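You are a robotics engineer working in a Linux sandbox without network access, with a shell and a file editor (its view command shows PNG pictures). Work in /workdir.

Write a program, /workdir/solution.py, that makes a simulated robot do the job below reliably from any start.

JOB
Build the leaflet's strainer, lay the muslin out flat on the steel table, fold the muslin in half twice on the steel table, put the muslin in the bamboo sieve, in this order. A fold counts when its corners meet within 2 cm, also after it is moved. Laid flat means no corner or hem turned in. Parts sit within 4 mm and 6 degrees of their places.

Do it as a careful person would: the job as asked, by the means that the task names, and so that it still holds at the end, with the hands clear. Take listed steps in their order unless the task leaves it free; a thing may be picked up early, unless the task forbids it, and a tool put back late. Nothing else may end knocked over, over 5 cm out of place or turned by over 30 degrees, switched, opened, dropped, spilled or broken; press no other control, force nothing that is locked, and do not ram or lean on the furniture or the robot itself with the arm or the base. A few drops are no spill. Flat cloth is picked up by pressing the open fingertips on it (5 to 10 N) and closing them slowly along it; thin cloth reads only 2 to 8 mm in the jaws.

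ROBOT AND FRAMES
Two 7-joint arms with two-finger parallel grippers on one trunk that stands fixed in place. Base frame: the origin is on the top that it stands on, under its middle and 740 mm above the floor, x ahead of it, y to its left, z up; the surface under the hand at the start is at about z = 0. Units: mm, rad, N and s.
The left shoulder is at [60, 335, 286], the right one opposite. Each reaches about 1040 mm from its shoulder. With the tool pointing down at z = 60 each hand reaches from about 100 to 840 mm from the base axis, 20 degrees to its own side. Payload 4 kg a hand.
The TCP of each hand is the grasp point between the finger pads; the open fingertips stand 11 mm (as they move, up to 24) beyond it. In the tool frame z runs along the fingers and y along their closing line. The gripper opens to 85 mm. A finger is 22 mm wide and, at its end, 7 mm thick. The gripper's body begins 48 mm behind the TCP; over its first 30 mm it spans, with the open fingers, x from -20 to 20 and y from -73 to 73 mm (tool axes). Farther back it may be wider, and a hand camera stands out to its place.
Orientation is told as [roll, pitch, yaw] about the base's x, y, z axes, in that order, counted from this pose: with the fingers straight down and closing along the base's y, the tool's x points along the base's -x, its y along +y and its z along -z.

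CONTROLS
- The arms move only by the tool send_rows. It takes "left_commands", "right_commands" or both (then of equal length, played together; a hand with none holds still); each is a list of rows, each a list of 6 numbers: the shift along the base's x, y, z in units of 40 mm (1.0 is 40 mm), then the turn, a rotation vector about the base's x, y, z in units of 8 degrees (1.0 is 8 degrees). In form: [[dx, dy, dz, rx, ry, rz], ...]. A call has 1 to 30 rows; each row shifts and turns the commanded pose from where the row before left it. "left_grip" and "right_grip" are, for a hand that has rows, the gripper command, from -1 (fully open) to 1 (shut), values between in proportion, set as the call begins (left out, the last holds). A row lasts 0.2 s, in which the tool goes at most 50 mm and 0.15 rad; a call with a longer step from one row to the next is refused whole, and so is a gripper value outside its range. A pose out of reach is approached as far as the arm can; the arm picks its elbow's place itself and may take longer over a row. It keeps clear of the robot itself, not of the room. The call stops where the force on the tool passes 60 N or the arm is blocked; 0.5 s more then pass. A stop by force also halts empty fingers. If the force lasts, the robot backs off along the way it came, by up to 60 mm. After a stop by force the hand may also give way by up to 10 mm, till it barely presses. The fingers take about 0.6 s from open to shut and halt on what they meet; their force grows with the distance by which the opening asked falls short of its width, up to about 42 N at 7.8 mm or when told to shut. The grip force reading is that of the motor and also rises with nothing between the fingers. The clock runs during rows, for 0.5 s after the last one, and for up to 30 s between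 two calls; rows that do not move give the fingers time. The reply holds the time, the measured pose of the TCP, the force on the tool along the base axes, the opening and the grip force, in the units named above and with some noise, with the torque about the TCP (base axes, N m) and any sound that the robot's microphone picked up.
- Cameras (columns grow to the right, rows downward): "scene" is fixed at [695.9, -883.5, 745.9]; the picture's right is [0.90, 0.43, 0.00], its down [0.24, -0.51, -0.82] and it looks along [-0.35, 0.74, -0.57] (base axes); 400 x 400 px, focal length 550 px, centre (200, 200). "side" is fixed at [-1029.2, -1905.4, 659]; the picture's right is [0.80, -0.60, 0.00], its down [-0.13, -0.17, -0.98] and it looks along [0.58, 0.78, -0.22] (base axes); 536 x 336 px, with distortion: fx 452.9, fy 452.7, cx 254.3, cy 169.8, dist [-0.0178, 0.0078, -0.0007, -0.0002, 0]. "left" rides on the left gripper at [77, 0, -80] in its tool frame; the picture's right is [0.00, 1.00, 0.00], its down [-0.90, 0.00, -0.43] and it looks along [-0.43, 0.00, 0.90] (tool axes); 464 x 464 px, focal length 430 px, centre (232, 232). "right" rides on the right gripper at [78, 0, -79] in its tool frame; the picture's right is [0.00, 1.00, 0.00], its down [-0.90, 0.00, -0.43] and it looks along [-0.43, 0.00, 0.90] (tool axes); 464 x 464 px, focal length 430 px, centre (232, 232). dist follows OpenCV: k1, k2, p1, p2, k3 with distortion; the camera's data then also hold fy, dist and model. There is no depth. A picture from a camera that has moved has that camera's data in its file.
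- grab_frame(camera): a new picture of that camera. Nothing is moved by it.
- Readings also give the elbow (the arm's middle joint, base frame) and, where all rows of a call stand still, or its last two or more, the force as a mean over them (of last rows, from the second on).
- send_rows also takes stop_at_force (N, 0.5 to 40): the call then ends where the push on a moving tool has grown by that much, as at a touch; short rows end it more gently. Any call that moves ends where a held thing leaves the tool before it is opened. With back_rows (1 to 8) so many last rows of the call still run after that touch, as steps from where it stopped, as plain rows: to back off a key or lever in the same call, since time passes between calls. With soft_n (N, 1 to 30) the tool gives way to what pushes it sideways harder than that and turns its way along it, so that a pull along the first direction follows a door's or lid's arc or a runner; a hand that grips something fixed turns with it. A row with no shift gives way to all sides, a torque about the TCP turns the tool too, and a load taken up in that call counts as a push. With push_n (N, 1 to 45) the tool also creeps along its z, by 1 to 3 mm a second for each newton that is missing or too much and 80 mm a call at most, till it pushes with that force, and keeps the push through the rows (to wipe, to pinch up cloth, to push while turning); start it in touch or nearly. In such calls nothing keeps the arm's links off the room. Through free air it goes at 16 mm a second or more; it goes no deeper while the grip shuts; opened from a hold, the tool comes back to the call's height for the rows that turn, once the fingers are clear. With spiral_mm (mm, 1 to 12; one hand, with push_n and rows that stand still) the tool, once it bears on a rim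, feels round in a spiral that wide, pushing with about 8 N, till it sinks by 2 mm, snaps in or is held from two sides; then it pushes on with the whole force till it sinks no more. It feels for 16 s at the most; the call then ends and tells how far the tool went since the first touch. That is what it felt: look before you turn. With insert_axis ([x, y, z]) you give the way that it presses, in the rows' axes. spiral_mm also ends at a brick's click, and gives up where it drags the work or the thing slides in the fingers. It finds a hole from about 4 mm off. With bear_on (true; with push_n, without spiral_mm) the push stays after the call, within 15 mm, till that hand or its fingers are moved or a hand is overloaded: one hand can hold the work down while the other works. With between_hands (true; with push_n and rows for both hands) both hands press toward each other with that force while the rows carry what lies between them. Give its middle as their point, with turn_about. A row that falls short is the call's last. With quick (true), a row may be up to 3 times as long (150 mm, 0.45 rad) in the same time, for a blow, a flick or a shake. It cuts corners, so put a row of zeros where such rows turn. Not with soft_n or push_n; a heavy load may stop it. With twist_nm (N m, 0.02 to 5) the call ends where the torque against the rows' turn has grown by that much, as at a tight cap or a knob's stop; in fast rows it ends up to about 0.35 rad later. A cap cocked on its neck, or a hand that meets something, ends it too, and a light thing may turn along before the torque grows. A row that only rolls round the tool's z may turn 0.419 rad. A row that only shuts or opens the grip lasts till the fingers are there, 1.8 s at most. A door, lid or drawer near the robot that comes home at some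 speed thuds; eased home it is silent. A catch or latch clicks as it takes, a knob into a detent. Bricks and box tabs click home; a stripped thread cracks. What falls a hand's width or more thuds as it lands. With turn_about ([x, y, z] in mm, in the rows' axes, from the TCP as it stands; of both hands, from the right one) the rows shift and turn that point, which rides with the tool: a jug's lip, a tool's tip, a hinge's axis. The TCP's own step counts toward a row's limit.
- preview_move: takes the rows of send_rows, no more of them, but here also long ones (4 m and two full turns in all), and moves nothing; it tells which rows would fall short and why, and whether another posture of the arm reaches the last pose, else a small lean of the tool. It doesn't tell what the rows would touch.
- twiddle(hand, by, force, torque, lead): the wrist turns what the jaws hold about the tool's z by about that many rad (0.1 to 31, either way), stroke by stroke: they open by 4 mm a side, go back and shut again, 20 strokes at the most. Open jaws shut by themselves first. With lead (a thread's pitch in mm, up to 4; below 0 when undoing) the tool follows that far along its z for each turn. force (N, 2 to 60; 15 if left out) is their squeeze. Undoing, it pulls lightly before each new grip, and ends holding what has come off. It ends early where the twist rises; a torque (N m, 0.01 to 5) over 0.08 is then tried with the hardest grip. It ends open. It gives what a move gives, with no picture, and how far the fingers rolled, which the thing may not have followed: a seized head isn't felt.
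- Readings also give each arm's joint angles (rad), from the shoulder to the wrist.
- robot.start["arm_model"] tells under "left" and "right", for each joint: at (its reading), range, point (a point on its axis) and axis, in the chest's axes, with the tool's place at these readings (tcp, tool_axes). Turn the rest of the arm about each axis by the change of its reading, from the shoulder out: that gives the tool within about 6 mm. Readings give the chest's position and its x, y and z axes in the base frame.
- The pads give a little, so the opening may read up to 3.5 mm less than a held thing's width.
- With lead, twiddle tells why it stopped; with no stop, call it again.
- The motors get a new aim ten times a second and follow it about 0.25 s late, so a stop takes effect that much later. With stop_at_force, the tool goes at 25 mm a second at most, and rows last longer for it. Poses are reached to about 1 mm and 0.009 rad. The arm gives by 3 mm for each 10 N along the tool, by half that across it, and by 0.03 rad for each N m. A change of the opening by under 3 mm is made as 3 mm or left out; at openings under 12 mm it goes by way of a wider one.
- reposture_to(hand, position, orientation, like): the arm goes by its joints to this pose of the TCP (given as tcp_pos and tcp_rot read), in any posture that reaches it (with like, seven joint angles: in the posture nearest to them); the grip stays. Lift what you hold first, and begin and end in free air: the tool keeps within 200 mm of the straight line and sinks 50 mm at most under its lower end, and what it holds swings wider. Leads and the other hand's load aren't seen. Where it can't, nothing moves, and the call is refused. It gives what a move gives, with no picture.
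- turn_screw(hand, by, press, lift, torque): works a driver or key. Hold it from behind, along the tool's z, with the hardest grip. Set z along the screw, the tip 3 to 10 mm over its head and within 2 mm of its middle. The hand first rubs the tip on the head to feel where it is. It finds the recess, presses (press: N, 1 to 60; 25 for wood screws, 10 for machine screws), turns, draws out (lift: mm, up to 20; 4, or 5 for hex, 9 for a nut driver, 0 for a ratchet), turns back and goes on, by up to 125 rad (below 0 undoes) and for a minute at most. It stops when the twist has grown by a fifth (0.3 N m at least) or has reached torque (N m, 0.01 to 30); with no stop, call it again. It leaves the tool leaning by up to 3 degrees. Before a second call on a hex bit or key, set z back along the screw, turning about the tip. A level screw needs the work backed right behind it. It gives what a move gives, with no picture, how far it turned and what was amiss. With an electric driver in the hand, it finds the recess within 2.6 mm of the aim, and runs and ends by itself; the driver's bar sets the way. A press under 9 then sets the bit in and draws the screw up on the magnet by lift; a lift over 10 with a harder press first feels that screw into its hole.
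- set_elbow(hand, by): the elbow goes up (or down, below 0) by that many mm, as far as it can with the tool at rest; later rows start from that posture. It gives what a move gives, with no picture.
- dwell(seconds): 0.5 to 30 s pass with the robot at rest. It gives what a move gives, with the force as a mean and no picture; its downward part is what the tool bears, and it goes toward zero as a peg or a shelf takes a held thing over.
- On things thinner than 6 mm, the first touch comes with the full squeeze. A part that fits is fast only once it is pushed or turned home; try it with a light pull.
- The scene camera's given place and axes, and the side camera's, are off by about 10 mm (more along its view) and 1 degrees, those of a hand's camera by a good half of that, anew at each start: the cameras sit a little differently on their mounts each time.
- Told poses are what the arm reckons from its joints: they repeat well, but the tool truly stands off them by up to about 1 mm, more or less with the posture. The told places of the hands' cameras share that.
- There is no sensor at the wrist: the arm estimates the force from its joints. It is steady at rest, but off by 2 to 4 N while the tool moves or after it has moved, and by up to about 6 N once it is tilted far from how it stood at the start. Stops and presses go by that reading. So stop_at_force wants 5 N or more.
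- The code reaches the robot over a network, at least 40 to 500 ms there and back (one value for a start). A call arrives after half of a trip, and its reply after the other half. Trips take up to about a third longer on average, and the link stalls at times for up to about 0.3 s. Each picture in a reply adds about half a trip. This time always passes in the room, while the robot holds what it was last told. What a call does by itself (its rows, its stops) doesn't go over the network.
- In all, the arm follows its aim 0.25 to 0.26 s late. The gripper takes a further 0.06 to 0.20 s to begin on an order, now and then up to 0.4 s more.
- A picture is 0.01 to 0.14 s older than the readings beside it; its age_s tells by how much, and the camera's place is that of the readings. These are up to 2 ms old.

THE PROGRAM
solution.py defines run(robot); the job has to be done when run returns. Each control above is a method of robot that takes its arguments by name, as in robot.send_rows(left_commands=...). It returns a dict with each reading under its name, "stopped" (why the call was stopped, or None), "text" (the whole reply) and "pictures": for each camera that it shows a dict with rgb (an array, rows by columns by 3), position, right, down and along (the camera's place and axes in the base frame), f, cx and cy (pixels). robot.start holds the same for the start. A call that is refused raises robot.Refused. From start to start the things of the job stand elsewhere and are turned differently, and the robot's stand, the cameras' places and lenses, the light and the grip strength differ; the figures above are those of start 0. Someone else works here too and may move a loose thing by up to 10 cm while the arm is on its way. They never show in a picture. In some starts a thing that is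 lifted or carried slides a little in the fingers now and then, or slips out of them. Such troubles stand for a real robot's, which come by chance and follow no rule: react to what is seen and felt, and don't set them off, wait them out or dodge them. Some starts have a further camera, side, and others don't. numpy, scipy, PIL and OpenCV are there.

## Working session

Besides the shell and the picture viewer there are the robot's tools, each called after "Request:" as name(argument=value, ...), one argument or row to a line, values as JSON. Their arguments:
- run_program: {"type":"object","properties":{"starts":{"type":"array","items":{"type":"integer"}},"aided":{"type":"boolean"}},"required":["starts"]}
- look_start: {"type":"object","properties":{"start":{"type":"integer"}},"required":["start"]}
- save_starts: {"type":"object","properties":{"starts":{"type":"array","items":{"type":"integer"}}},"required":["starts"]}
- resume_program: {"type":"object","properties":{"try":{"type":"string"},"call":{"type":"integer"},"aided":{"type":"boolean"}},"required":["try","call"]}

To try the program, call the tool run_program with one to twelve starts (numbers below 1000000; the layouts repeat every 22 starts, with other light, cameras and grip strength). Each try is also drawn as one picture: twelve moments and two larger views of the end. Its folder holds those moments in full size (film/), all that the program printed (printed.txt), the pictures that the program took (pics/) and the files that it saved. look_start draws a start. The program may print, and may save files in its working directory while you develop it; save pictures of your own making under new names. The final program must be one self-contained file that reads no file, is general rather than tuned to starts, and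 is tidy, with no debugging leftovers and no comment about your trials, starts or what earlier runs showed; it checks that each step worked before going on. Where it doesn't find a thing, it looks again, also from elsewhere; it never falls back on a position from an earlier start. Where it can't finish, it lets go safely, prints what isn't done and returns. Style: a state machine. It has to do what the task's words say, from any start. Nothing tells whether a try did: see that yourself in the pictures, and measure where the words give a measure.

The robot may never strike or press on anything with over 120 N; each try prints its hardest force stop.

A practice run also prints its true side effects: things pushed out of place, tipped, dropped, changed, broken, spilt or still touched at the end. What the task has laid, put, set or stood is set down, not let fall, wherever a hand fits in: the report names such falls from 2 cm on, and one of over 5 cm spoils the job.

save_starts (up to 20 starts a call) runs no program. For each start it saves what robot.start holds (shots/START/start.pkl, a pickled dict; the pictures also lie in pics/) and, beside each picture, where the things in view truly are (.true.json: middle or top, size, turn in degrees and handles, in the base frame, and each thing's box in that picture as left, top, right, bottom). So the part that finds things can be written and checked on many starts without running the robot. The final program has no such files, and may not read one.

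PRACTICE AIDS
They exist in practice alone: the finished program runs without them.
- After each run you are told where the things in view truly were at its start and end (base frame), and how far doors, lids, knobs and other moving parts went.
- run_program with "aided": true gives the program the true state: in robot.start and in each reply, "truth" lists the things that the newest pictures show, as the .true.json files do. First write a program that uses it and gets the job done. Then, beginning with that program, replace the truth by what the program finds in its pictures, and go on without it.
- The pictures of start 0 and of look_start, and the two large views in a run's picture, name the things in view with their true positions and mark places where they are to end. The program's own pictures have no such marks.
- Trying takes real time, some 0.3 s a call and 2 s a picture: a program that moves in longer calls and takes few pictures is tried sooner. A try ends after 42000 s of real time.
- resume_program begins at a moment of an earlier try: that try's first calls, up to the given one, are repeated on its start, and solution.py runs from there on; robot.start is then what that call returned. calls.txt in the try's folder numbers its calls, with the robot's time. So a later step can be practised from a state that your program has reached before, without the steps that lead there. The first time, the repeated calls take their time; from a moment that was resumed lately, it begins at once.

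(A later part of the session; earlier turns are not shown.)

```bash
cd /workdir; cat src/30_outline.py src/40_motion.py
```

```text
# ---------------------------------------------------------------- the muslin's outline

FINE = Grid((-20, -340), (700, 520), 1.5)


@dataclass
class Tip:
    """A place where the outline comes to a point."""
    place: np.ndarray
    outward: np.ndarray
    angle: float
    index: int


@dataclass
class Outline:
    points: np.ndarray   # 2 mm apart, anticlockwise
    hidden: np.ndarray   # those of them beyond which no camera could see

    @cached_property
    def area(self):
        return cv2.contourArea(self.points)

    @cached_property
    def middle(self):
        moments = cv2.moments(self.points)
        return np.array([moments["m10"], moments["m01"]]) / moments["m00"]

    @cached_property
    def box(self):
        """The corners of the smallest rectangle round it, anticlockwise, with a long side first."""
        corners = cv2.boxPoints(cv2.minAreaRect(self.points)).astype(float)
        corners = corners[np.argsort(heading((corners - corners.mean(axis=0)).T))]
        return np.roll(corners, -length(np.diff(corners[:3], axis=0)).argmax(), axis=0)

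    @cached_property
    def size(self):
        return length(np.diff(self.box[:3], axis=0))

    @cached_property
    def corners(self):
        """Where the lines of its four sides meet, in the order of the box's corners."""
        lines = []
        for a, b in zip(self.box, np.roll(self.box, -1, axis=0)):
            along, inside = (self.points - a) @ (b - a) / length(b - a) ** 2, (self.points - self.middle) @ across(b - a)
            side = self.points[(np.abs(along - 0.5) < 0.38) & (inside < 0)]
            way, point = cv2.fitLine(side, cv2.DIST_HUBER, 0, 0.01, 0.01).reshape(2, 2)
            lines.append(np.cross([*point, 1], [*way, 0]))
        meetings = np.cross(np.roll(lines, 1, axis=0), lines)
        return meetings[:, :2] / meetings[:, 2:]

    @cached_property
    def sides(self):
        return length(np.roll(self.corners, -1, axis=0) - self.corners)

    @cached_property
    def dents(self):
        """How far the outline stays from each of its corners."""
        return length(self.corners[:, None] - self.points).min(axis=1)

    @cached_property
    def tips(self):
        behind, ahead = (unit(sum(np.roll(self.points, way * k, axis=0) - self.points for k in range(8, 22)))
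                         for way in (1, -1))
        angles = (heading(behind.T) - heading(ahead.T)) % 360
        sharpest = np.min([np.roll(angles, k) for k in range(-11, 12)], axis=0)
        return [Tip(self.points[k].astype(float), -unit(behind[k] + ahead[k]), angles[k], k)
                for k in np.flatnonzero((angles == sharpest) & (angles < 155))]

    def stretch(self, first, second):
        """The outline's points from one tip on to another."""
        return np.roll(self.points, -first.index, axis=0)[:(second.index - first.index) % len(self.points) + 1]


def find_cloth(views, room):
    """The outline of what is warm in colour in every view of it and has a sharp edge, unlike the steel's reflections."""
    x, y = FINE.points.transpose(2, 0, 1)
    on_table = (x < room.wall - 10) & (y < room.left_edge - 6)
    maps, proofs = [], 0
    for view in views:
        for solid in room.solids():
            view.hide(solid)
        glare = cv2.GaussianBlur(view.rgb[..., 0], (0, 0), 0.8) > 246
        maps.append(view.from_above(np.maximum(view.warmth, np.where(glare, 0.06, -1)), FINE, 2))
        proofs = proofs + view.from_above(2 - glare, FINE, 2)[0]
    seen = on_table & (proofs > 1.5)
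    warmth = np.min([np.where(clear, warm, 1) for warm, clear in maps], axis=0) * seen
    disc = cv2.getStructuringElement(cv2.MORPH_ELLIPSE, (9, 9))
    smooth = cv2.GaussianBlur(warmth, (0, 0), 1)
    contrast = np.max([cv2.morphologyEx(cv2.GaussianBlur(warm, (0, 0), 1), cv2.MORPH_GRADIENT, disc)
                       * cv2.erode(np.uint8(clear), disc, iterations=2) for warm, clear in maps], axis=0)
    best, core = 3.0, None
    for level in np.arange(0.015, 0.061, 0.005):
        patches = cv2.morphologyEx(np.uint8((smooth > level) & (smooth < 0.13)), cv2.MORPH_OPEN, np.ones((3, 3)))
        for rim in cv2.findContours(patches, cv2.RETR_EXTERNAL, cv2.CHAIN_APPROX_NONE)[0]:
            score = (np.minimum(contrast[rim[:, 0, 1], rim[:, 0, 0]], 0.06) - 0.025).sum()
            if score > best and cv2.contourArea(rim) * FINE.cell ** 2 > 2500:
                best, core = score, cv2.fillPoly(np.zeros_like(patches), [rim], 1)
    if core is None:
        return None
    high, low = cv2.dilate(smooth, disc), cv2.erode(smooth, disc)
    edge = (2 * warmth > high + low) & (high - low > 0.025)
    cloth = (cv2.dilate(core, disc) & edge) | cv2.erode(core, np.ones((3, 3)))
    rim = max(cv2.findContours(cloth, cv2.RETR_EXTERNAL, cv2.CHAIN_APPROX_NONE)[0], key=len)[:, 0]
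    points = gaussian_filter1d(FINE.place(rim), 1.2, axis=0, mode="wrap")
    run = np.cumsum(length(points - np.roll(points, 1, axis=0)))
    points = np.column_stack([np.interp(np.arange(0, run[-1], 2), run, v, period=run[-1]) for v in points.T])
    hidden = sample(cv2.erode(np.uint8(seen), disc), FINE.pixel(points)[None])[0] < 0.5
    return Outline(np.float32(points), points[hidden])


def hem_beyond(view, point, outward, reach):
    """How far beyond the point the outermost sharp edge lies in a close view, or None. The steel's reflections are blurred."""
    steps = np.arange(-reach, reach, 0.3)
    lines = point + steps[:, None] * outward + np.arange(-8.5, 9, 0.5)[:, None, None] * across(outward)
    pixels = view.project(at_height(lines, 2))
    colours = sample(np.sqrt(view.balanced), pixels).reshape(7, 5, -1, 3).mean(axis=1)
    colours += 2 * (colours - colours.mean(axis=2, keepdims=True))
    fine, coarse = (gaussian_filter1d(colours, width, axis=1, order=1) for width in (2, 9))
    visible = cv2.erode(sample(view.clear, pixels), np.ones((1, 15))).reshape(7, 5, -1).min(axis=1) > 0.99
    found = []
    for sharpness in (length(fine) - length(coarse)) * visible:
        peaks, _ = find_peaks(sharpness, height=max(0.15, 0.2 * sharpness.max()))
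        found.extend(steps[peaks[-1:]])
    if len(found) > 3 and np.sort(np.abs(found - np.median(found)))[3] < 3:
        return np.median(found)
    return None


# ---------------------------------------------------------------- room and reach

SHOULDER = {hand: np.array([60.0, 335.0 * SIDE[hand], 286.0]) for hand in HANDS}
UPPER_ARM, FOREARM, HAND_LENGTH = 421, 314, 310
WIDE_OPEN, PINCH_OPENING = 85, 36
PARKED = {"left": pose(400, 420, 320, 150), "right": pose(400, -440, 320, 210)}


def hand_balls(p, opening):
    """Balls (x, y, z, radius) that fill a hand, its camera and its wrist."""
    finger = opening / 2
    balls = [(-78, 0, 100, 20), (45, 0, 105, 24), (0, 0, 125, 40), (0, 0, 175, 38), (0, 0, 225, 38),
             (0, 0, 275, 48), (0, 0, 310, 55)]
    for side in (-1, 1):
        balls += [(-55, 28 * side, 155, 26), (0, 48 * side, 72, 22), (0, (finger + 18) * side, 32, 17),
                  (0, (finger + 2) * side, -6, 10)]
    balls = np.array(balls, float)
    return np.column_stack([to_base(p, balls[:, :3]), balls[:, 3]])


def gap(balls, others):
    return (length(balls[:, None, :3] - others[:, :3]) - balls[:, None, 3] - others[:, 3]).min()


def wrist_of(hand, p):
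    """Where the wrist is, from the shoulder."""
    return to_base(p, [0, 0, HAND_LENGTH]) - SHOULDER[hand]


def unwound(hand, p):
    """The pose with its yaw counted within the one turn that the wrist can make."""
    bearing = heading(wrist_of(hand, p))
    return pose(*p[:3], bearing + (p[3] - bearing) % 360, *p[4:])


def forearm_to(wrist):
    """The forearm's direction, with the elbow up."""
    reach = length(wrist)
    bend = np.clip((FOREARM ** 2 + reach ** 2 - UPPER_ARM ** 2) / (2 * FOREARM * reach), -1, 1)
    slope = np.arcsin(wrist[2] / reach) - np.arccos(bend)
    return np.append(unit(wrist[:2]) * np.cos(slope), np.sin(slope))


def arm_balls(hand, p, opening):
    """Balls that fill an arm and its hand."""
    wrist = wrist_of(hand, p)
    elbow = wrist - FOREARM * forearm_to(wrist)
    points = np.vstack([between(wrist, elbow, 4), between(elbow, 0.5 * elbow, 2)])
    return np.vstack([hand_balls(p, opening), np.column_stack([points + SHOULDER[hand], np.full(len(points), 55)])])


def strain(hand, p):
    """0 where the arm takes this pose with ease, 1 or more at its limits."""
    wrist = wrist_of(hand, p)
    reach, out = length(wrist), length(wrist[:2])
    kink = np.degrees(np.arccos(np.clip(-forearm_to(wrist) @ axes_of(p)[:, 2], -1, 1)))
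    twist = abs(p[3] - heading(wrist) - 180)
    return max(0.0, (300 - reach) / 45, (reach - 680) / 42, (270 - out) / 110, (kink - 95) / 20,
               (twist - 140) / 30, (abs(heading(wrist)) - 80) / 30)


class Room:
    """What the hands have to keep clear of."""

    POSTS = ((0, 0, 62, 120), (0, 0, 35, 800), (60, 330, 50, 340), (60, -330, 50, 340))  # x, y, radius, height

    def __init__(self):
        self.wall, self.right_edge, self.left_edge = np.inf, -np.inf, np.inf
        self.things = []

    def distances(self, points, ignore=()):
        """From each point to the nearest obstacle other than the table top."""
        nearest = self.wall - points[:, 0]
        for x, y, radius, height in self.POSTS:
            nearest = np.minimum(nearest, np.maximum(length(points[:, :2] - [x, y]) - radius, points[:, 2] - height))
        for thing in self.things:
            if thing not in ignore:
                local = to_local(thing.pose, points)
                for low, high in np.transpose(thing.shape.boxes, (0, 2, 1)):
                    beyond = np.maximum(low - local, local - high)
                    nearest = np.minimum(nearest, length(np.maximum(beyond, 0)) + np.minimum(beyond.max(axis=1), 0))
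        return nearest

    def solids(self):
        """The corners of everything that may block a view."""
        ring = direction(np.arange(0, 360, 30)).T
        posts = [np.vstack([at_height([x, y] + radius * ring, z) for z in (0, min(height, 340))])
                 for x, y, radius, height in self.POSTS]
        return posts + [thing.solids(4)[0] for thing in self.things]

    def clearance(self, balls, ignore=()):
        return (self.distances(balls[:, :3], ignore) - balls[:, 3]).min()


def awkwardness(room, poses, ignore=()):
    """Near 0 where the hands take these poses with ease and in the clear, over 1 at the limit."""
    cost, bodies = 0.0, []
    for hand, p in poses.items():
        balls = arm_balls(hand, p, PINCH_OPENING)
        radii = balls[:, 3]
        free = np.minimum(room.distances(balls[:, :3], ignore), np.where(radii > 10, balls[:, 2], np.inf)) - radii
        cost += strain(hand, p) ** 4 + 7 * max(0, 1 - (free / np.clip(1.3 * radii - 5, 12, 32)).min()) ** 2
        bodies.append(balls)
    if len(poses) > 1:
        crossed = (poses["right"] - poses["left"])[1]
        cost += (max(0, 35 - gap(*bodies)) / 18) ** 2 + (max(0, crossed) / 200) ** 2
    return cost


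def find_way(start, goal, clear, moving):
    """Waypoints for a pair of hands: straight, else over the top, else where branches from both ends meet."""
    if clear(start, goal):
        return [goal]
    trees = [[start]], [[goal]]
    for rise in (0, 70, 150):
        up, over = start.copy(), goal.copy()
        up[:, 2] = over[:, 2] = np.maximum(start, goal)[:, 2] + rise * moving[:, 0]
        if clear(start, up) and clear(goal, over):
            if clear(up, over):
                return [up, over, goal]
            trees[0].append([start, up])
            trees[1].append([goal, over])
    chance = np.random.default_rng(0)
    for k in range(2500):
        near, far = trees[k % 2], trees[1 - k % 2]
        branch = near[int(len(near) * chance.random() ** 2)]
        stride = chance.normal(size=(2, 6)) * pose(70, 70, 60, 25) * chance.random()
        node = branch[-1] + chance.random((2, 6)) ** 3 * (far[0][0] - branch[-1]) + moving * stride
        if clear(branch[-1], node):
            near.append(branch + [node])
            other = min(far, key=lambda other: length(other[-1] - node).sum() * (1 + chance.random()))
            if clear(node, other[-1]):
                way, kept = (near[-1] + other[::-1])[::1 - 2 * (k % 2)], [0]
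                while kept[-1] < len(way) - 1:
                    reached = (j for j in range(len(way) - 1, kept[-1] + 1, -1) if clear(way[kept[-1]], way[j]))
                    kept.append(next(reached, kept[-1] + 1))
                return [way[j] for j in kept[1:]]
    return None


def eye_pose(target, distance, yaw, tilt=0.0):
    """The hand's pose in which its camera looks at the target, so far tilted from straight down."""
    p = pose(yaw=yaw, pitch=25.5 - tilt)
    p[:3] = to_base(pose(*target, yaw, -tilt), [0, 0, distance]) - axes_of(p) @ [-77, 0, 80]
    return p


# ---------------------------------------------------------------- the arms

class Slipped(Setback):
    """What a hand held has left it."""


class Arms:
    def __init__(self, robot, room):
        self.robot, self.room = robot, room
        self.readings = robot.start
        self.mounts = {hand: pose() for hand in HANDS}
        self.casts = {}
        self.last_yaw = {hand: 180.0 for hand in HANDS}

    def pose(self, hand):
        roll, pitch, yaw = np.degrees(self.readings[hand + "_tcp_rot"])
        yaw = self.last_yaw[hand] + wrap(yaw - self.last_yaw[hand])
        return pose(*self.readings[hand + "_tcp_pos"], yaw, pitch, roll)

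    def opening(self, hand):
        return self.readings[hand + "_gripper_width"]

    def force(self, hand):
        return np.array(self.readings[hand + "_contact_force"], float)

    def balls(self, hand):
        return hand_balls(self.pose(hand), self.opening(hand))

    def play(self, paths, grips=None, despite_slips=False, **options):
        """Takes the hands through their poses, one a row. Tells whether a touch ended it early."""
        options.update({hand + "_grip": 1 - 2 * opening / WIDE_OPEN for hand, opening in (grips or {}).items()})
        done, aims = 0, {hand: self.pose(hand) for hand in paths}
        while done < max(map(len, paths.values())):
            commands = {}
            for hand, path in paths.items():
                poses = np.vstack([aims[hand], path[done:done + 30]])
                turns = Rotation.from_matrix([axes_of(b) @ axes_of(a).T for a, b in zip(poses, poses[1:])])
                rows = np.hstack([np.diff(poses[:, :3], axis=0) / 40, turns.as_rotvec(degrees=True) / 8])
                commands[hand + "_commands"], aims[hand] = rows.tolist(), poses[-1]
            self.readings = self.robot.send_rows(**commands, **options)
            stopped = self.readings["stopped"]
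            row = re.search(r"stopped in row (\d+)", self.readings["text"])
            done += int(row[1]) if row else 30
            self.last_yaw.update({hand: path[:done][-1][YAW] for hand, path in paths.items()})
            if stopped and "left the tool" in stopped:
                if not despite_slips:
                    raise Slipped(stopped)
                aims = {hand: self.pose(hand) for hand in paths}
            elif stopped:
                if not options.keys() & {"stop_at_force", "spiral_mm"}:
                    raise Setback(stopped)
                return True
        return False

    def move(self, routes, step=45.0, grips=None, rest=1, **options):
        """Moves each hand in straight lines through its pose or poses, `step` mm a row."""
        routes = {hand: np.vstack([self.pose(hand), route]) for hand, route in routes.items()}
        paths = {hand: [] for hand in routes}
        for k in range(1, max(map(len, routes.values()))):
            legs = {hand: route[[min(k - 1, len(route) - 1), min(k, len(route) - 1)]] for hand, route in routes.items()}
            count = max(max(length((b - a)[:3]) / step, length((b - a)[3:]) / 7.5) for a, b in legs.values())
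            for hand, (a, b) in legs.items():
                paths[hand].extend(between(a, b, int(count) + 1))
        return self.play({hand: path + path[-1:] * rest for hand, path in paths.items()}, grips, **options)

    def shift(self, hands, by, **options):
        return self.move({hand: self.pose(hand) + pose(*by) for hand in hands}, **options)

    def grip(self, hands, opening, **options):
        self.shift(hands, (0, 0, 0), grips={hand: opening for hand in hands}, **{"rest": 0, **options})

    def route(self, goals, opening=None, load=None, ignore=()):
        """For each of these hands, the poses by which it gets to its goal in the clear, with the balls of its load."""
        start = np.array([self.pose(hand) for hand in HANDS])
        goal = np.array([goals.get(hand, p) for hand, p in zip(HANDS, start)])

        def trouble(pair):
            bodies, values = [], []
            for hand, p in zip(HANDS, pair):
                balls = arm_balls(hand, p, opening if hand in goals and opening else self.opening(hand))
                if hand in goals and load is not None:
                    balls = np.vstack([balls, np.column_stack([to_base(p, load[:, :3]), load[:, 3]])])
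                if hand in goals:
                    values += [15 - self.room.clearance(balls, ignore), 70 - (balls[:, 2] - balls[:, 3]).min(),
                               30 * (strain(hand, p) - 0.9)]
                bodies.append(balls)
            return np.array(values + [20 - gap(*bodies)])

        limits = np.maximum(np.maximum(trouble(start), trouble(goal)), 0) + 2

        def clear(a, b):
            pairs = between(a, b, int(length(b - a).max() / 20) + 1)
            return all((trouble(pair) < limits).all() for pair in itertools.chain(pairs[::-5], pairs))

        way = find_way(start, goal, clear, np.array([[hand in goals] for hand in HANDS]))
        if way is None:
            raise Setback("there is no clear way for the hands")
        return {hand: [pair[HANDS.index(hand)] for pair in way] for hand in goals}

    def travel(self, goals, opening=None):
        """Takes empty hands through free air, and straightens an arm whose elbow has drifted on the way."""
        grips = None if opening is None else {hand: opening for hand in goals}
        self.move(self.route(goals, opening), grips=grips, rest=2)
        for hand, goal in goals.items():
            awry = abs(self.readings[hand + "_joint angles"][2]) > 0.9 or length(self.pose(hand) - goal) > 8
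            balls = self.balls(hand)
            if awry and goal[2] > 200 and min(self.room.clearance(balls), gap(balls, self.balls(OTHER[hand]))) > 90:
                self.reposture(hand, goal)
        self.check_arrival(goals)

    def check_arrival(self, goals):
        for hand, goal in goals.items():
            if length(self.pose(hand) - goal) > 8:
                raise Setback(f"the {hand} hand fell short of its place")

    def reposture(self, hand, p):
        """Goes to a pose in free air, with the elbow up and the wrist unwound."""
        bearing = heading(wrist_of(hand, p))
        like = [-SIDE[hand] * np.radians(bearing), 0.2, 0, 1.6, 0, 1.3, -SIDE[hand] * np.radians(p[3] - bearing - 180)]
        self.readings = self.robot.reposture_to(hand=hand, position=p[:3].tolist(), like=[float(v) for v in like],
                                                orientation=np.radians(wrap(p[:2:-1])).tolist())
        self.last_yaw[hand] = p[3]

    def park(self, *hands):
        away = {hand: PARKED[hand] for hand in hands if length(self.pose(hand) - PARKED[hand]) > 8}
        if away:
            self.travel(away)

    def viewpoint(self, hand, target, distance, yaws=range(0, 360, 30), tilts=(0, 12, 25)):
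        """The easiest of these poses for looking at the target. The first of the tilts is preferred."""
        def cost(p):
            balls = hand_balls(p, WIDE_OPEN)
            tight = max(0, 30 - self.room.clearance(balls), 50 - gap(balls, self.balls(OTHER[hand])))
            return (3 * strain(hand, p) ** 2 + tight / 10 + abs(p[3] - self.pose(hand)[3]) / 400
                    + abs(p[4] - poses[0][4]) / 60)

        poses = [unwound(hand, eye_pose(target, distance, yaw, tilt)) for tilt in tilts for yaw in yaws]
        return min(poses, key=cost)

    def look(self, hand):
        picture = self.robot.grab_frame(camera=hand)["pictures"][hand]
        view = View(picture, hand, self.mounts[hand], self.casts.get(hand))
        for box in finger_boxes(self.opening(hand)):
            view.hide(to_base(self.pose(hand), box_corners(box)))
        for *centre, radius in self.balls(OTHER[hand]):
            view.hide(centre + box_corners([(-radius, radius)] * 3) @ view.told_axes.T)
        return view

    def look_from(self, viewpoints):
        self.travel(viewpoints, WIDE_OPEN)
        return [self.look(hand) for hand in viewpoints]

    def look_at(self, hand, *where, **how):
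        return self.look_from({hand: self.viewpoint(hand, *where, **how)})[0]
```

```bash
cd /workdir; cat src/50_strainer.py
```

```text
# ---------------------------------------------------------------- the strainer

# Where the leaflet puts the parts, in the pan's frame.
SEATS = {BATTEN: (pose(0, -55, 66), pose(0, 55, 66)), SIEVE: (pose(0, 0, 83),)}
GRIPPED_WIDTH = {"batten": (12, 19), "sieve": (4.5, 11)}
BATTEN_LIES = ((BATTEN, 0), (BATTEN_OVERTURNED, 0), (BATTEN_ON_ITS_SIDE, 0), (BATTEN_ON_ITS_SIDE, 180))
PART_OPENING = 32
TOPPLING_LEAN = 46
# Views of the table (x, y, yaw, tilt), for the left and the right camera together.
LOOKOUTS = (((510, 290, 150, 0), (400, -280, 240, 10)), ((240, 270, 150, 25), (330, -20, 270, 10)))
MORE_LOOKOUTS = (((560, 200, 210, 0), (200, -250, 210, 30)), ((220, 60, 180, 25), (530, -400, 180, 0)))


def lookout(x, y, yaw, tilt):
    return eye_pose((x, y, 0), 540, yaw, tilt)


def holds_of(shape):
    """The ways to grip a part, as the hand's pose in its frame."""
    for flip, pitch in itertools.product((0, 180), (0, 10, -10, 20, -20, 28, -28)):
        tips = 24 * np.cos(np.radians(pitch)) + 11 * abs(np.sin(np.radians(pitch)))
        if shape is BATTEN:
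            yield from (pose(x, 0, tips + 3, flip, pitch) for x in (0, 20, -20, 40, -40))
        else:
            yield from (pose(*103.5 * direction(wall), tips + 11, wall + 90 + flip, pitch) for wall in range(0, 360, 90))


def balls_of(thing, holder):
    """Balls along a part's lower edges, in the frame of the hand that holds it."""
    x, y, _ = thing.shape.size / 2 - 8
    points = [(a, b, 12) for a in np.linspace(-x, x, 7) for b in np.linspace(-y, y, int(y / 30) + 2)]
    return np.column_stack([to_local(holder, to_base(thing.pose, points)), np.full(len(points), 12)])


class Strainer:
    """Finds the pan, the battens and the sieve, and puts them together."""

    def __init__(self, arms, room):
        self.arms, self.room = arms, room
        self.pan = self.leaflet = None
        self.parts = {BATTEN: [], SIEVE: []}

    def sweep(self, lookouts):
        return [view for pair in lookouts
                for view in self.arms.look_from({hand: lookout(*where) for hand, where in zip(HANDS, pair)})]

    def survey(self):
        """Learns how the cameras sit, from the pan and the sieve, and where the leaflet and the table's edges are."""
        arms = self.arms
        for hand, where in zip(HANDS, LOOKOUTS[0]):
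            arms.mounts[hand][:] = 0
            arms.reposture(hand, lookout(*where))
        views = self.sweep(LOOKOUTS)
        marks = candidates(SIEVE, views, count=1) + candidates(PAN, views, count=1)
        if len(marks) < 2:
            raise Setback("the pan or the sieve is not in view")
        for turn, distance in ((-80, 340), (0, 440), (80, 340)):
            views += arms.look_from({
                hand: arms.viewpoint(hand, at_height(mark.pose, mark.shape.size[2]), distance,
                                     180 + SIDE[hand] * turn + np.arange(-30, 31, 15), (0, 12, 25, 35))
                for hand, mark in zip(HANDS, marks)})
        fit(marks, views, (26, 20, 14, 7, 4, 3), calibrate=True)
        if min(mark.match for mark in marks) < 0.7:
            raise Setback("the pictures of the pan and the sieve do not agree")
        self.pan = marks[1]
        arms.casts = {hand: np.median([view.cast for view in views if view.hand == hand], axis=0) for hand in HANDS}
        self.leaflet = find_leaflet(views) or find_leaflet(views + self.sweep(MORE_LOOKOUTS))
        if self.leaflet is None:
            raise Setback("the leaflet is not in view")
        for view in views:
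            view.hide(self.leaflet.solids(8)[0])
        table = find_table(views)
        if table is None:
            raise Setback("the steel table is not in view")
        self.room.wall, self.room.right_edge, self.room.left_edge = table
        self.room.things = [self.leaflet, self.pan]

    def inspect_pan(self):
        """Measures the pan and whatever lies on it."""
        self.arms.park("left")
        top = at_height(self.pan.pose, 75)
        views = [self.arms.look_at("right", top - [0, 45, 0], 370, [270], [tilt]) for tilt in (0, 52)]
        for shape in (SIEVE, BATTEN):
            found = find(shape, views, SEATS[shape][0][2], ANYHOW)
            self.parts[shape] = [part for part in found if part.pose[2] > 40 and length(part.pose[:2] - top[:2]) < 110]
            for part, view in itertools.product(self.parts[shape], views):
                for solid in part.solids():
                    view.hide(solid)
            if self.parts[SIEVE]:
                break
        pan = Thing(PAN, self.pan.pose.copy())
        fit([pan], views, (7, 4, 3))
        note('panfit', pan.pose, pan.seen, pan.match)
        if pan.match < 0.55 or length(pan.pose - self.pan.pose) > 12:
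            self.pan = (candidates(PAN, self.sweep(LOOKOUTS), count=1) or [self.pan])[0]
            raise Setback("the pan is not where it was")
        self.pan = pan
        self.update_room()

    def find_loose_parts(self):
        """Looks over the table for the parts that are not on the pan."""
        views, loose = [], {}
        for lookouts in (LOOKOUTS, MORE_LOOKOUTS):
            for view in self.sweep(lookouts):
                for solid in (self.leaflet.solids(8)[0], self.pan.solids(18)[0]):
                    view.hide(solid)
                views.append(view)
            loose = {shape: find(shape, views)[:len(seats) - len(self.parts[shape])] for shape, seats in SEATS.items()}
            if all(len(self.parts[shape] + loose[shape]) == len(seats) for shape, seats in SEATS.items()):
                break
        for shape in SEATS:
            self.parts[shape] += loose[shape]
        self.update_room()

    def update_room(self):
        self.room.things = [self.leaflet, self.pan] + self.parts[BATTEN] + self.parts[SIEVE]

    def sits(self, part, seat):
        off = part.pose - placed(self.pan.pose, seat)
        return length(off[:2]) < 3 and abs(off[2]) < 3.5 and abs(wrap(off[3], part.shape.period)) < 3

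    def free_seats(self, shape):
        return [seat for seat in SEATS[shape] if not any(self.sits(part, seat) for part in self.parts[shape])]

    def plan(self, part, seat, hands=HANDS):
        """The easiest way to bring the part to its seat: the cost, the hand, its hold and the seat, turned to suit."""
        def cost(hand, p, ignore):
            tight = max(0, 8 - self.room.clearance(hand_balls(p, PART_OPENING), ignore))
            return max(strain(hand, p), strain(hand, p + pose(z=max(40, 140 - p[2])))) ** 3 + tight / 8

        plans = []
        for hand, hold in itertools.product(hands, holds_of(part.shape)):
            pick = unwound(hand, placed(part.pose, hold))
            awkward = cost(hand, pick, [part]) + abs(hold[4]) / 200 + abs(hold[0]) / 150 * (part.shape is BATTEN)
            for turned in (seat - pose(yaw=hold[3]), seat - pose(yaw=hold[3] + 180)):
                put = unwound(hand, placed(placed(self.pan.pose, turned), hold))
                plans.append((awkward + cost(hand, put, [part, self.pan] + self.parts[BATTEN]) + abs(put[3] - pick[3]) / 900,
                              hand, hold, turned))
        return min(plans, key=lambda plan: plan[0])

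    def add(self, shape):
        """Puts one more part of this shape in its place."""
        self.find_loose_parts()
        seats = self.free_seats(shape)
        parts = [part for part in self.parts[shape] if not any(self.sits(part, seat) for seat in SEATS[shape])]
        if not parts:
            raise Setback(f"no loose {shape.name} is in view")
        pairings = [[(part, self.plan(part, seat)) for part, seat in zip(parts, order)] for order in itertools.permutations(seats)]
        pairing = min(pairings, key=lambda pairs: sum(plan[0] for _, plan in pairs))
        part, (_, hand, hold, seat) = min(pairing, key=lambda pair: pair[0].pose[0] - 10 * pair[0].pose[2])
        self.arms.park(OTHER[hand])
        self.examine(hand, part)
        if part.shape is not shape:
            return self.tip_over(part)
        grasp = self.pick(hand, part, hold)
        try:
            self.seat(hand, part, grasp, seat)
        except Slipped:
            raise
        except Setback:
            self.put_back(hand, part, grasp)
            raise

    def examine(self, hand, part):
        """Measures a part from close by and, for a batten, tells from aside which way up it lies."""
        lies = BATTEN_LIES if part.shape is BATTEN else [(part.shape, 0)]
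        guesses, matches = [Thing(shape, part.pose + pose(yaw=turn), part.play) for shape, turn in lies], 0
        for tilts in [(45, 35)] * (part.shape is BATTEN) + [(0, 12, 25)]:
            view = self.arms.look_at(hand, part.pose[:3], 330, part.pose[YAW] + np.array([60, 90, 120, 240, 270, 300]), tilts)
            for guess in guesses:
                fit([guess], [view])
            matches += np.array([guess.match for guess in guesses])
        note('examine', matches * 100, true('batten'))
        best = guesses[matches.argmax()]
        part.shape, part.pose = best.shape, best.pose
        if best.match < 0.5:
            raise Setback(f"the {part.shape.name} is not where it was")

    def plan_tipping(self, batten):
        """The easiest way to stand a batten on its edge in a free place: the hand, its hold and its leaning pose."""
        room, (_, bar, (_, top)) = self.room, batten.shape.boxes[0]
        edge, footprint = pose(0, -batten.shape.size[1] / 2), between(np.array([-150, -12, 12]), [135, -12, 12], 19)
        places = Grid((room.wall - 380, room.left_edge - 310), (room.wall - 50, room.left_edge - 50), 40).points
        plans = []
        for place, yaw in itertools.product(places.reshape(-1, 2), range(0, 360, 30)):
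            points = to_base(pose(*place, 0, yaw), footprint)
            if min(room.distances(points, [batten]).min(), room.left_edge - points[:, 1].max()) > 40:
                for hand, flip in itertools.product(HANDS, (0, 180)):
                    hold = pose(0, np.mean(bar), top + 15, flip)
                    grasp = unwound(hand, placed(batten.pose, hold))
                    leaning = unwound(hand, placed(pose(*place, 0, yaw, 0, TOPPLING_LEAN), seen_from(edge, hold)))
                    cost = awkwardness(room, {hand: leaning}, [batten]) + strain(hand, grasp) ** 4
                    plans.append((cost + length(leaning - grasp) / 900, hand, hold, leaning))
        if not plans:
            raise Setback("there is no room for setting a batten upright")
        note('tip over', min(plans, key=lambda plan: plan[0]))
        return min(plans, key=lambda plan: plan[0])[1:]

    def tip_over(self, batten):
        """Gives a batten a quarter turn towards upright: leans it past its balance and lets it topple."""
        arms, (hand, hold, leaning) = self.arms, self.plan_tipping(batten)
        arms.park(OTHER[hand])
        grasp = self.pick(hand, batten, hold)
        self.carry(hand, batten, grasp, leaning + pose(z=110))
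        arms.move({hand: leaning + pose(z=12)}, step=25)
        arms.move({hand: leaning}, step=3, stop_at_force=8)
        arms.grip([hand], arms.opening(hand) + 7, rest=1)
        arms.move({hand: [placed(arms.pose(hand), pose(z=back)) for back in (5, 10, 15, 20)]})
        arms.shift([hand], (0, 0, 100), step=25)

    def pick(self, hand, part, hold):
        arms = self.arms
        grasp = unwound(hand, placed(part.pose, hold))
        arms.travel({hand: grasp + pose(z=75)}, PART_OPENING)
        close_up = Thing(part.shape, part.pose.copy(), pose(4, 4, 0.01, 2, 0.01, 0.01))
        fit([close_up], [arms.look(hand)], (6, 4, 3))
        note('close up', close_up.seen, close_up.match)
        if close_up.match < 0.4 or length(close_up.pose - part.pose) > 5:
            raise Setback(f"the {part.shape.name} is not where it was")
        arms.move({hand: grasp + pose(z=40)}, rest=0)
        if arms.move({hand: grasp}, step=5, stop_at_force=12):
            raise Setback(f"the fingers met something above the {part.shape.name}")
        arms.grip([hand], 0, rest=1)
        self.check_grip(hand, part)
        return grasp

    def check_grip(self, hand, part):
        low, high = GRIPPED_WIDTH[part.shape.name]
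        if not low < self.arms.opening(hand) < high:
            raise Slipped(f"the {part.shape.name} is not between the fingers")

    def carry(self, hand, part, grasp, goal):
        arms = self.arms
        up = arms.pose(hand)
        up[2] = max(goal[2], up[2] + 30)
        arms.move({hand: up}, step=35)
        arms.move(arms.route({hand: goal}, load=balls_of(part, grasp), ignore=[part]), step=35, rest=2)
        self.check_grip(hand, part)
        arms.check_arrival({hand: goal})

    def measure_held(self, hand, part, grasp):
        """Looks with the other camera where the held part and the pan under it are."""
        arms, watcher = self.arms, OTHER[hand]
        expected = placed(arms.pose(hand), seen_from(grasp, part.pose))
        view = arms.look_at(watcher, at_height(expected, 110), 420, [180 + 90 * SIDE[watcher]], [45])
        arms.park(watcher)
        along = direction(arms.pose(hand)[3])
        slides = [(other.pose - expected)[:2] @ along for other in candidates(part.shape, [view], expected[2])]
        play = pose(*(0.1 + 20 * np.abs(along)), 3, 0.05, 5, 5 if part.shape is SIEVE else 0.01)
        guesses = [Thing(part.shape, expected + pose(*slide * along), play)
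                   for slide in [0] + slides if abs(slide) < 110]
        for guess in guesses:
            fit([guess], [view], (16, 10, 5, 3))
        held = max(guesses, key=lambda guess: guess.match)
        for solid in held.solids():
            view.hide(solid)
        pan = Thing(PAN, self.pan.pose.copy(), pose(3, 0.1, 0.01, 0.05, 0.01, 0.01))
        fit([pan], [view], (4, 3))
        note('held', [(g.pose, round(g.match, 2)) for g in guesses], 'expected', expected, 'pan', pan.pose[:2], pan.match, true('sieve'))
        if pan.match < 0.35 or held.match < 0.45:
            raise Setback(f"the pan or the held {part.shape.name} is not where it was")
        return held, pan

    def seat(self, hand, part, grasp, seat):
        """Lowers the part into its seat, and feels for the notches if it stops short of them."""
        arms = self.arms
        hover = placed(placed(self.pan.pose, seat), seen_from(part.pose, grasp)) + pose(z=50)
        self.carry(hand, part, grasp, unwound(hand, hover))
        held, pan = self.measure_held(hand, part, grasp)
        goal = placed(placed(pan.pose, seat), seen_from(held.pose, arms.pose(hand)))
        goal[3] = arms.pose(hand)[3] + wrap(goal[3] - arms.pose(hand)[3])
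        for above in (22, 14):
            arms.move({hand: goal + pose(z=above)}, step=15)
        arms.check_arrival({hand: goal + pose(z=above)})
        touched = arms.move({hand: goal - pose(z=2)}, step=3, stop_at_force=8)
        note('touched', hand, goal, touched, arms.pose(hand) - goal, arms.force(hand), true('sieve'))
        if part.shape is BATTEN and arms.pose(hand)[2] > goal[2] + 3:
            arms.shift([hand], (0, 0, 0), push_n=8, spiral_mm=4, insert_axis=[0, 0, -1])
            note('spiral', arms.pose(hand) - goal, true('sieve'))
        self.let_go(hand)

    def put_back(self, hand, part, grasp):
        self.arms.park(OTHER[hand])
        self.carry(hand, part, grasp, grasp + pose(z=110))
        self.arms.move({hand: grasp + pose(z=20)})
        self.arms.move({hand: grasp}, step=4, stop_at_force=9)
        self.let_go(hand)

    def let_go(self, hand):
        self.arms.grip([hand], PART_OPENING, rest=1)
        self.arms.shift([hand], (0, 0, 70), step=25)
```

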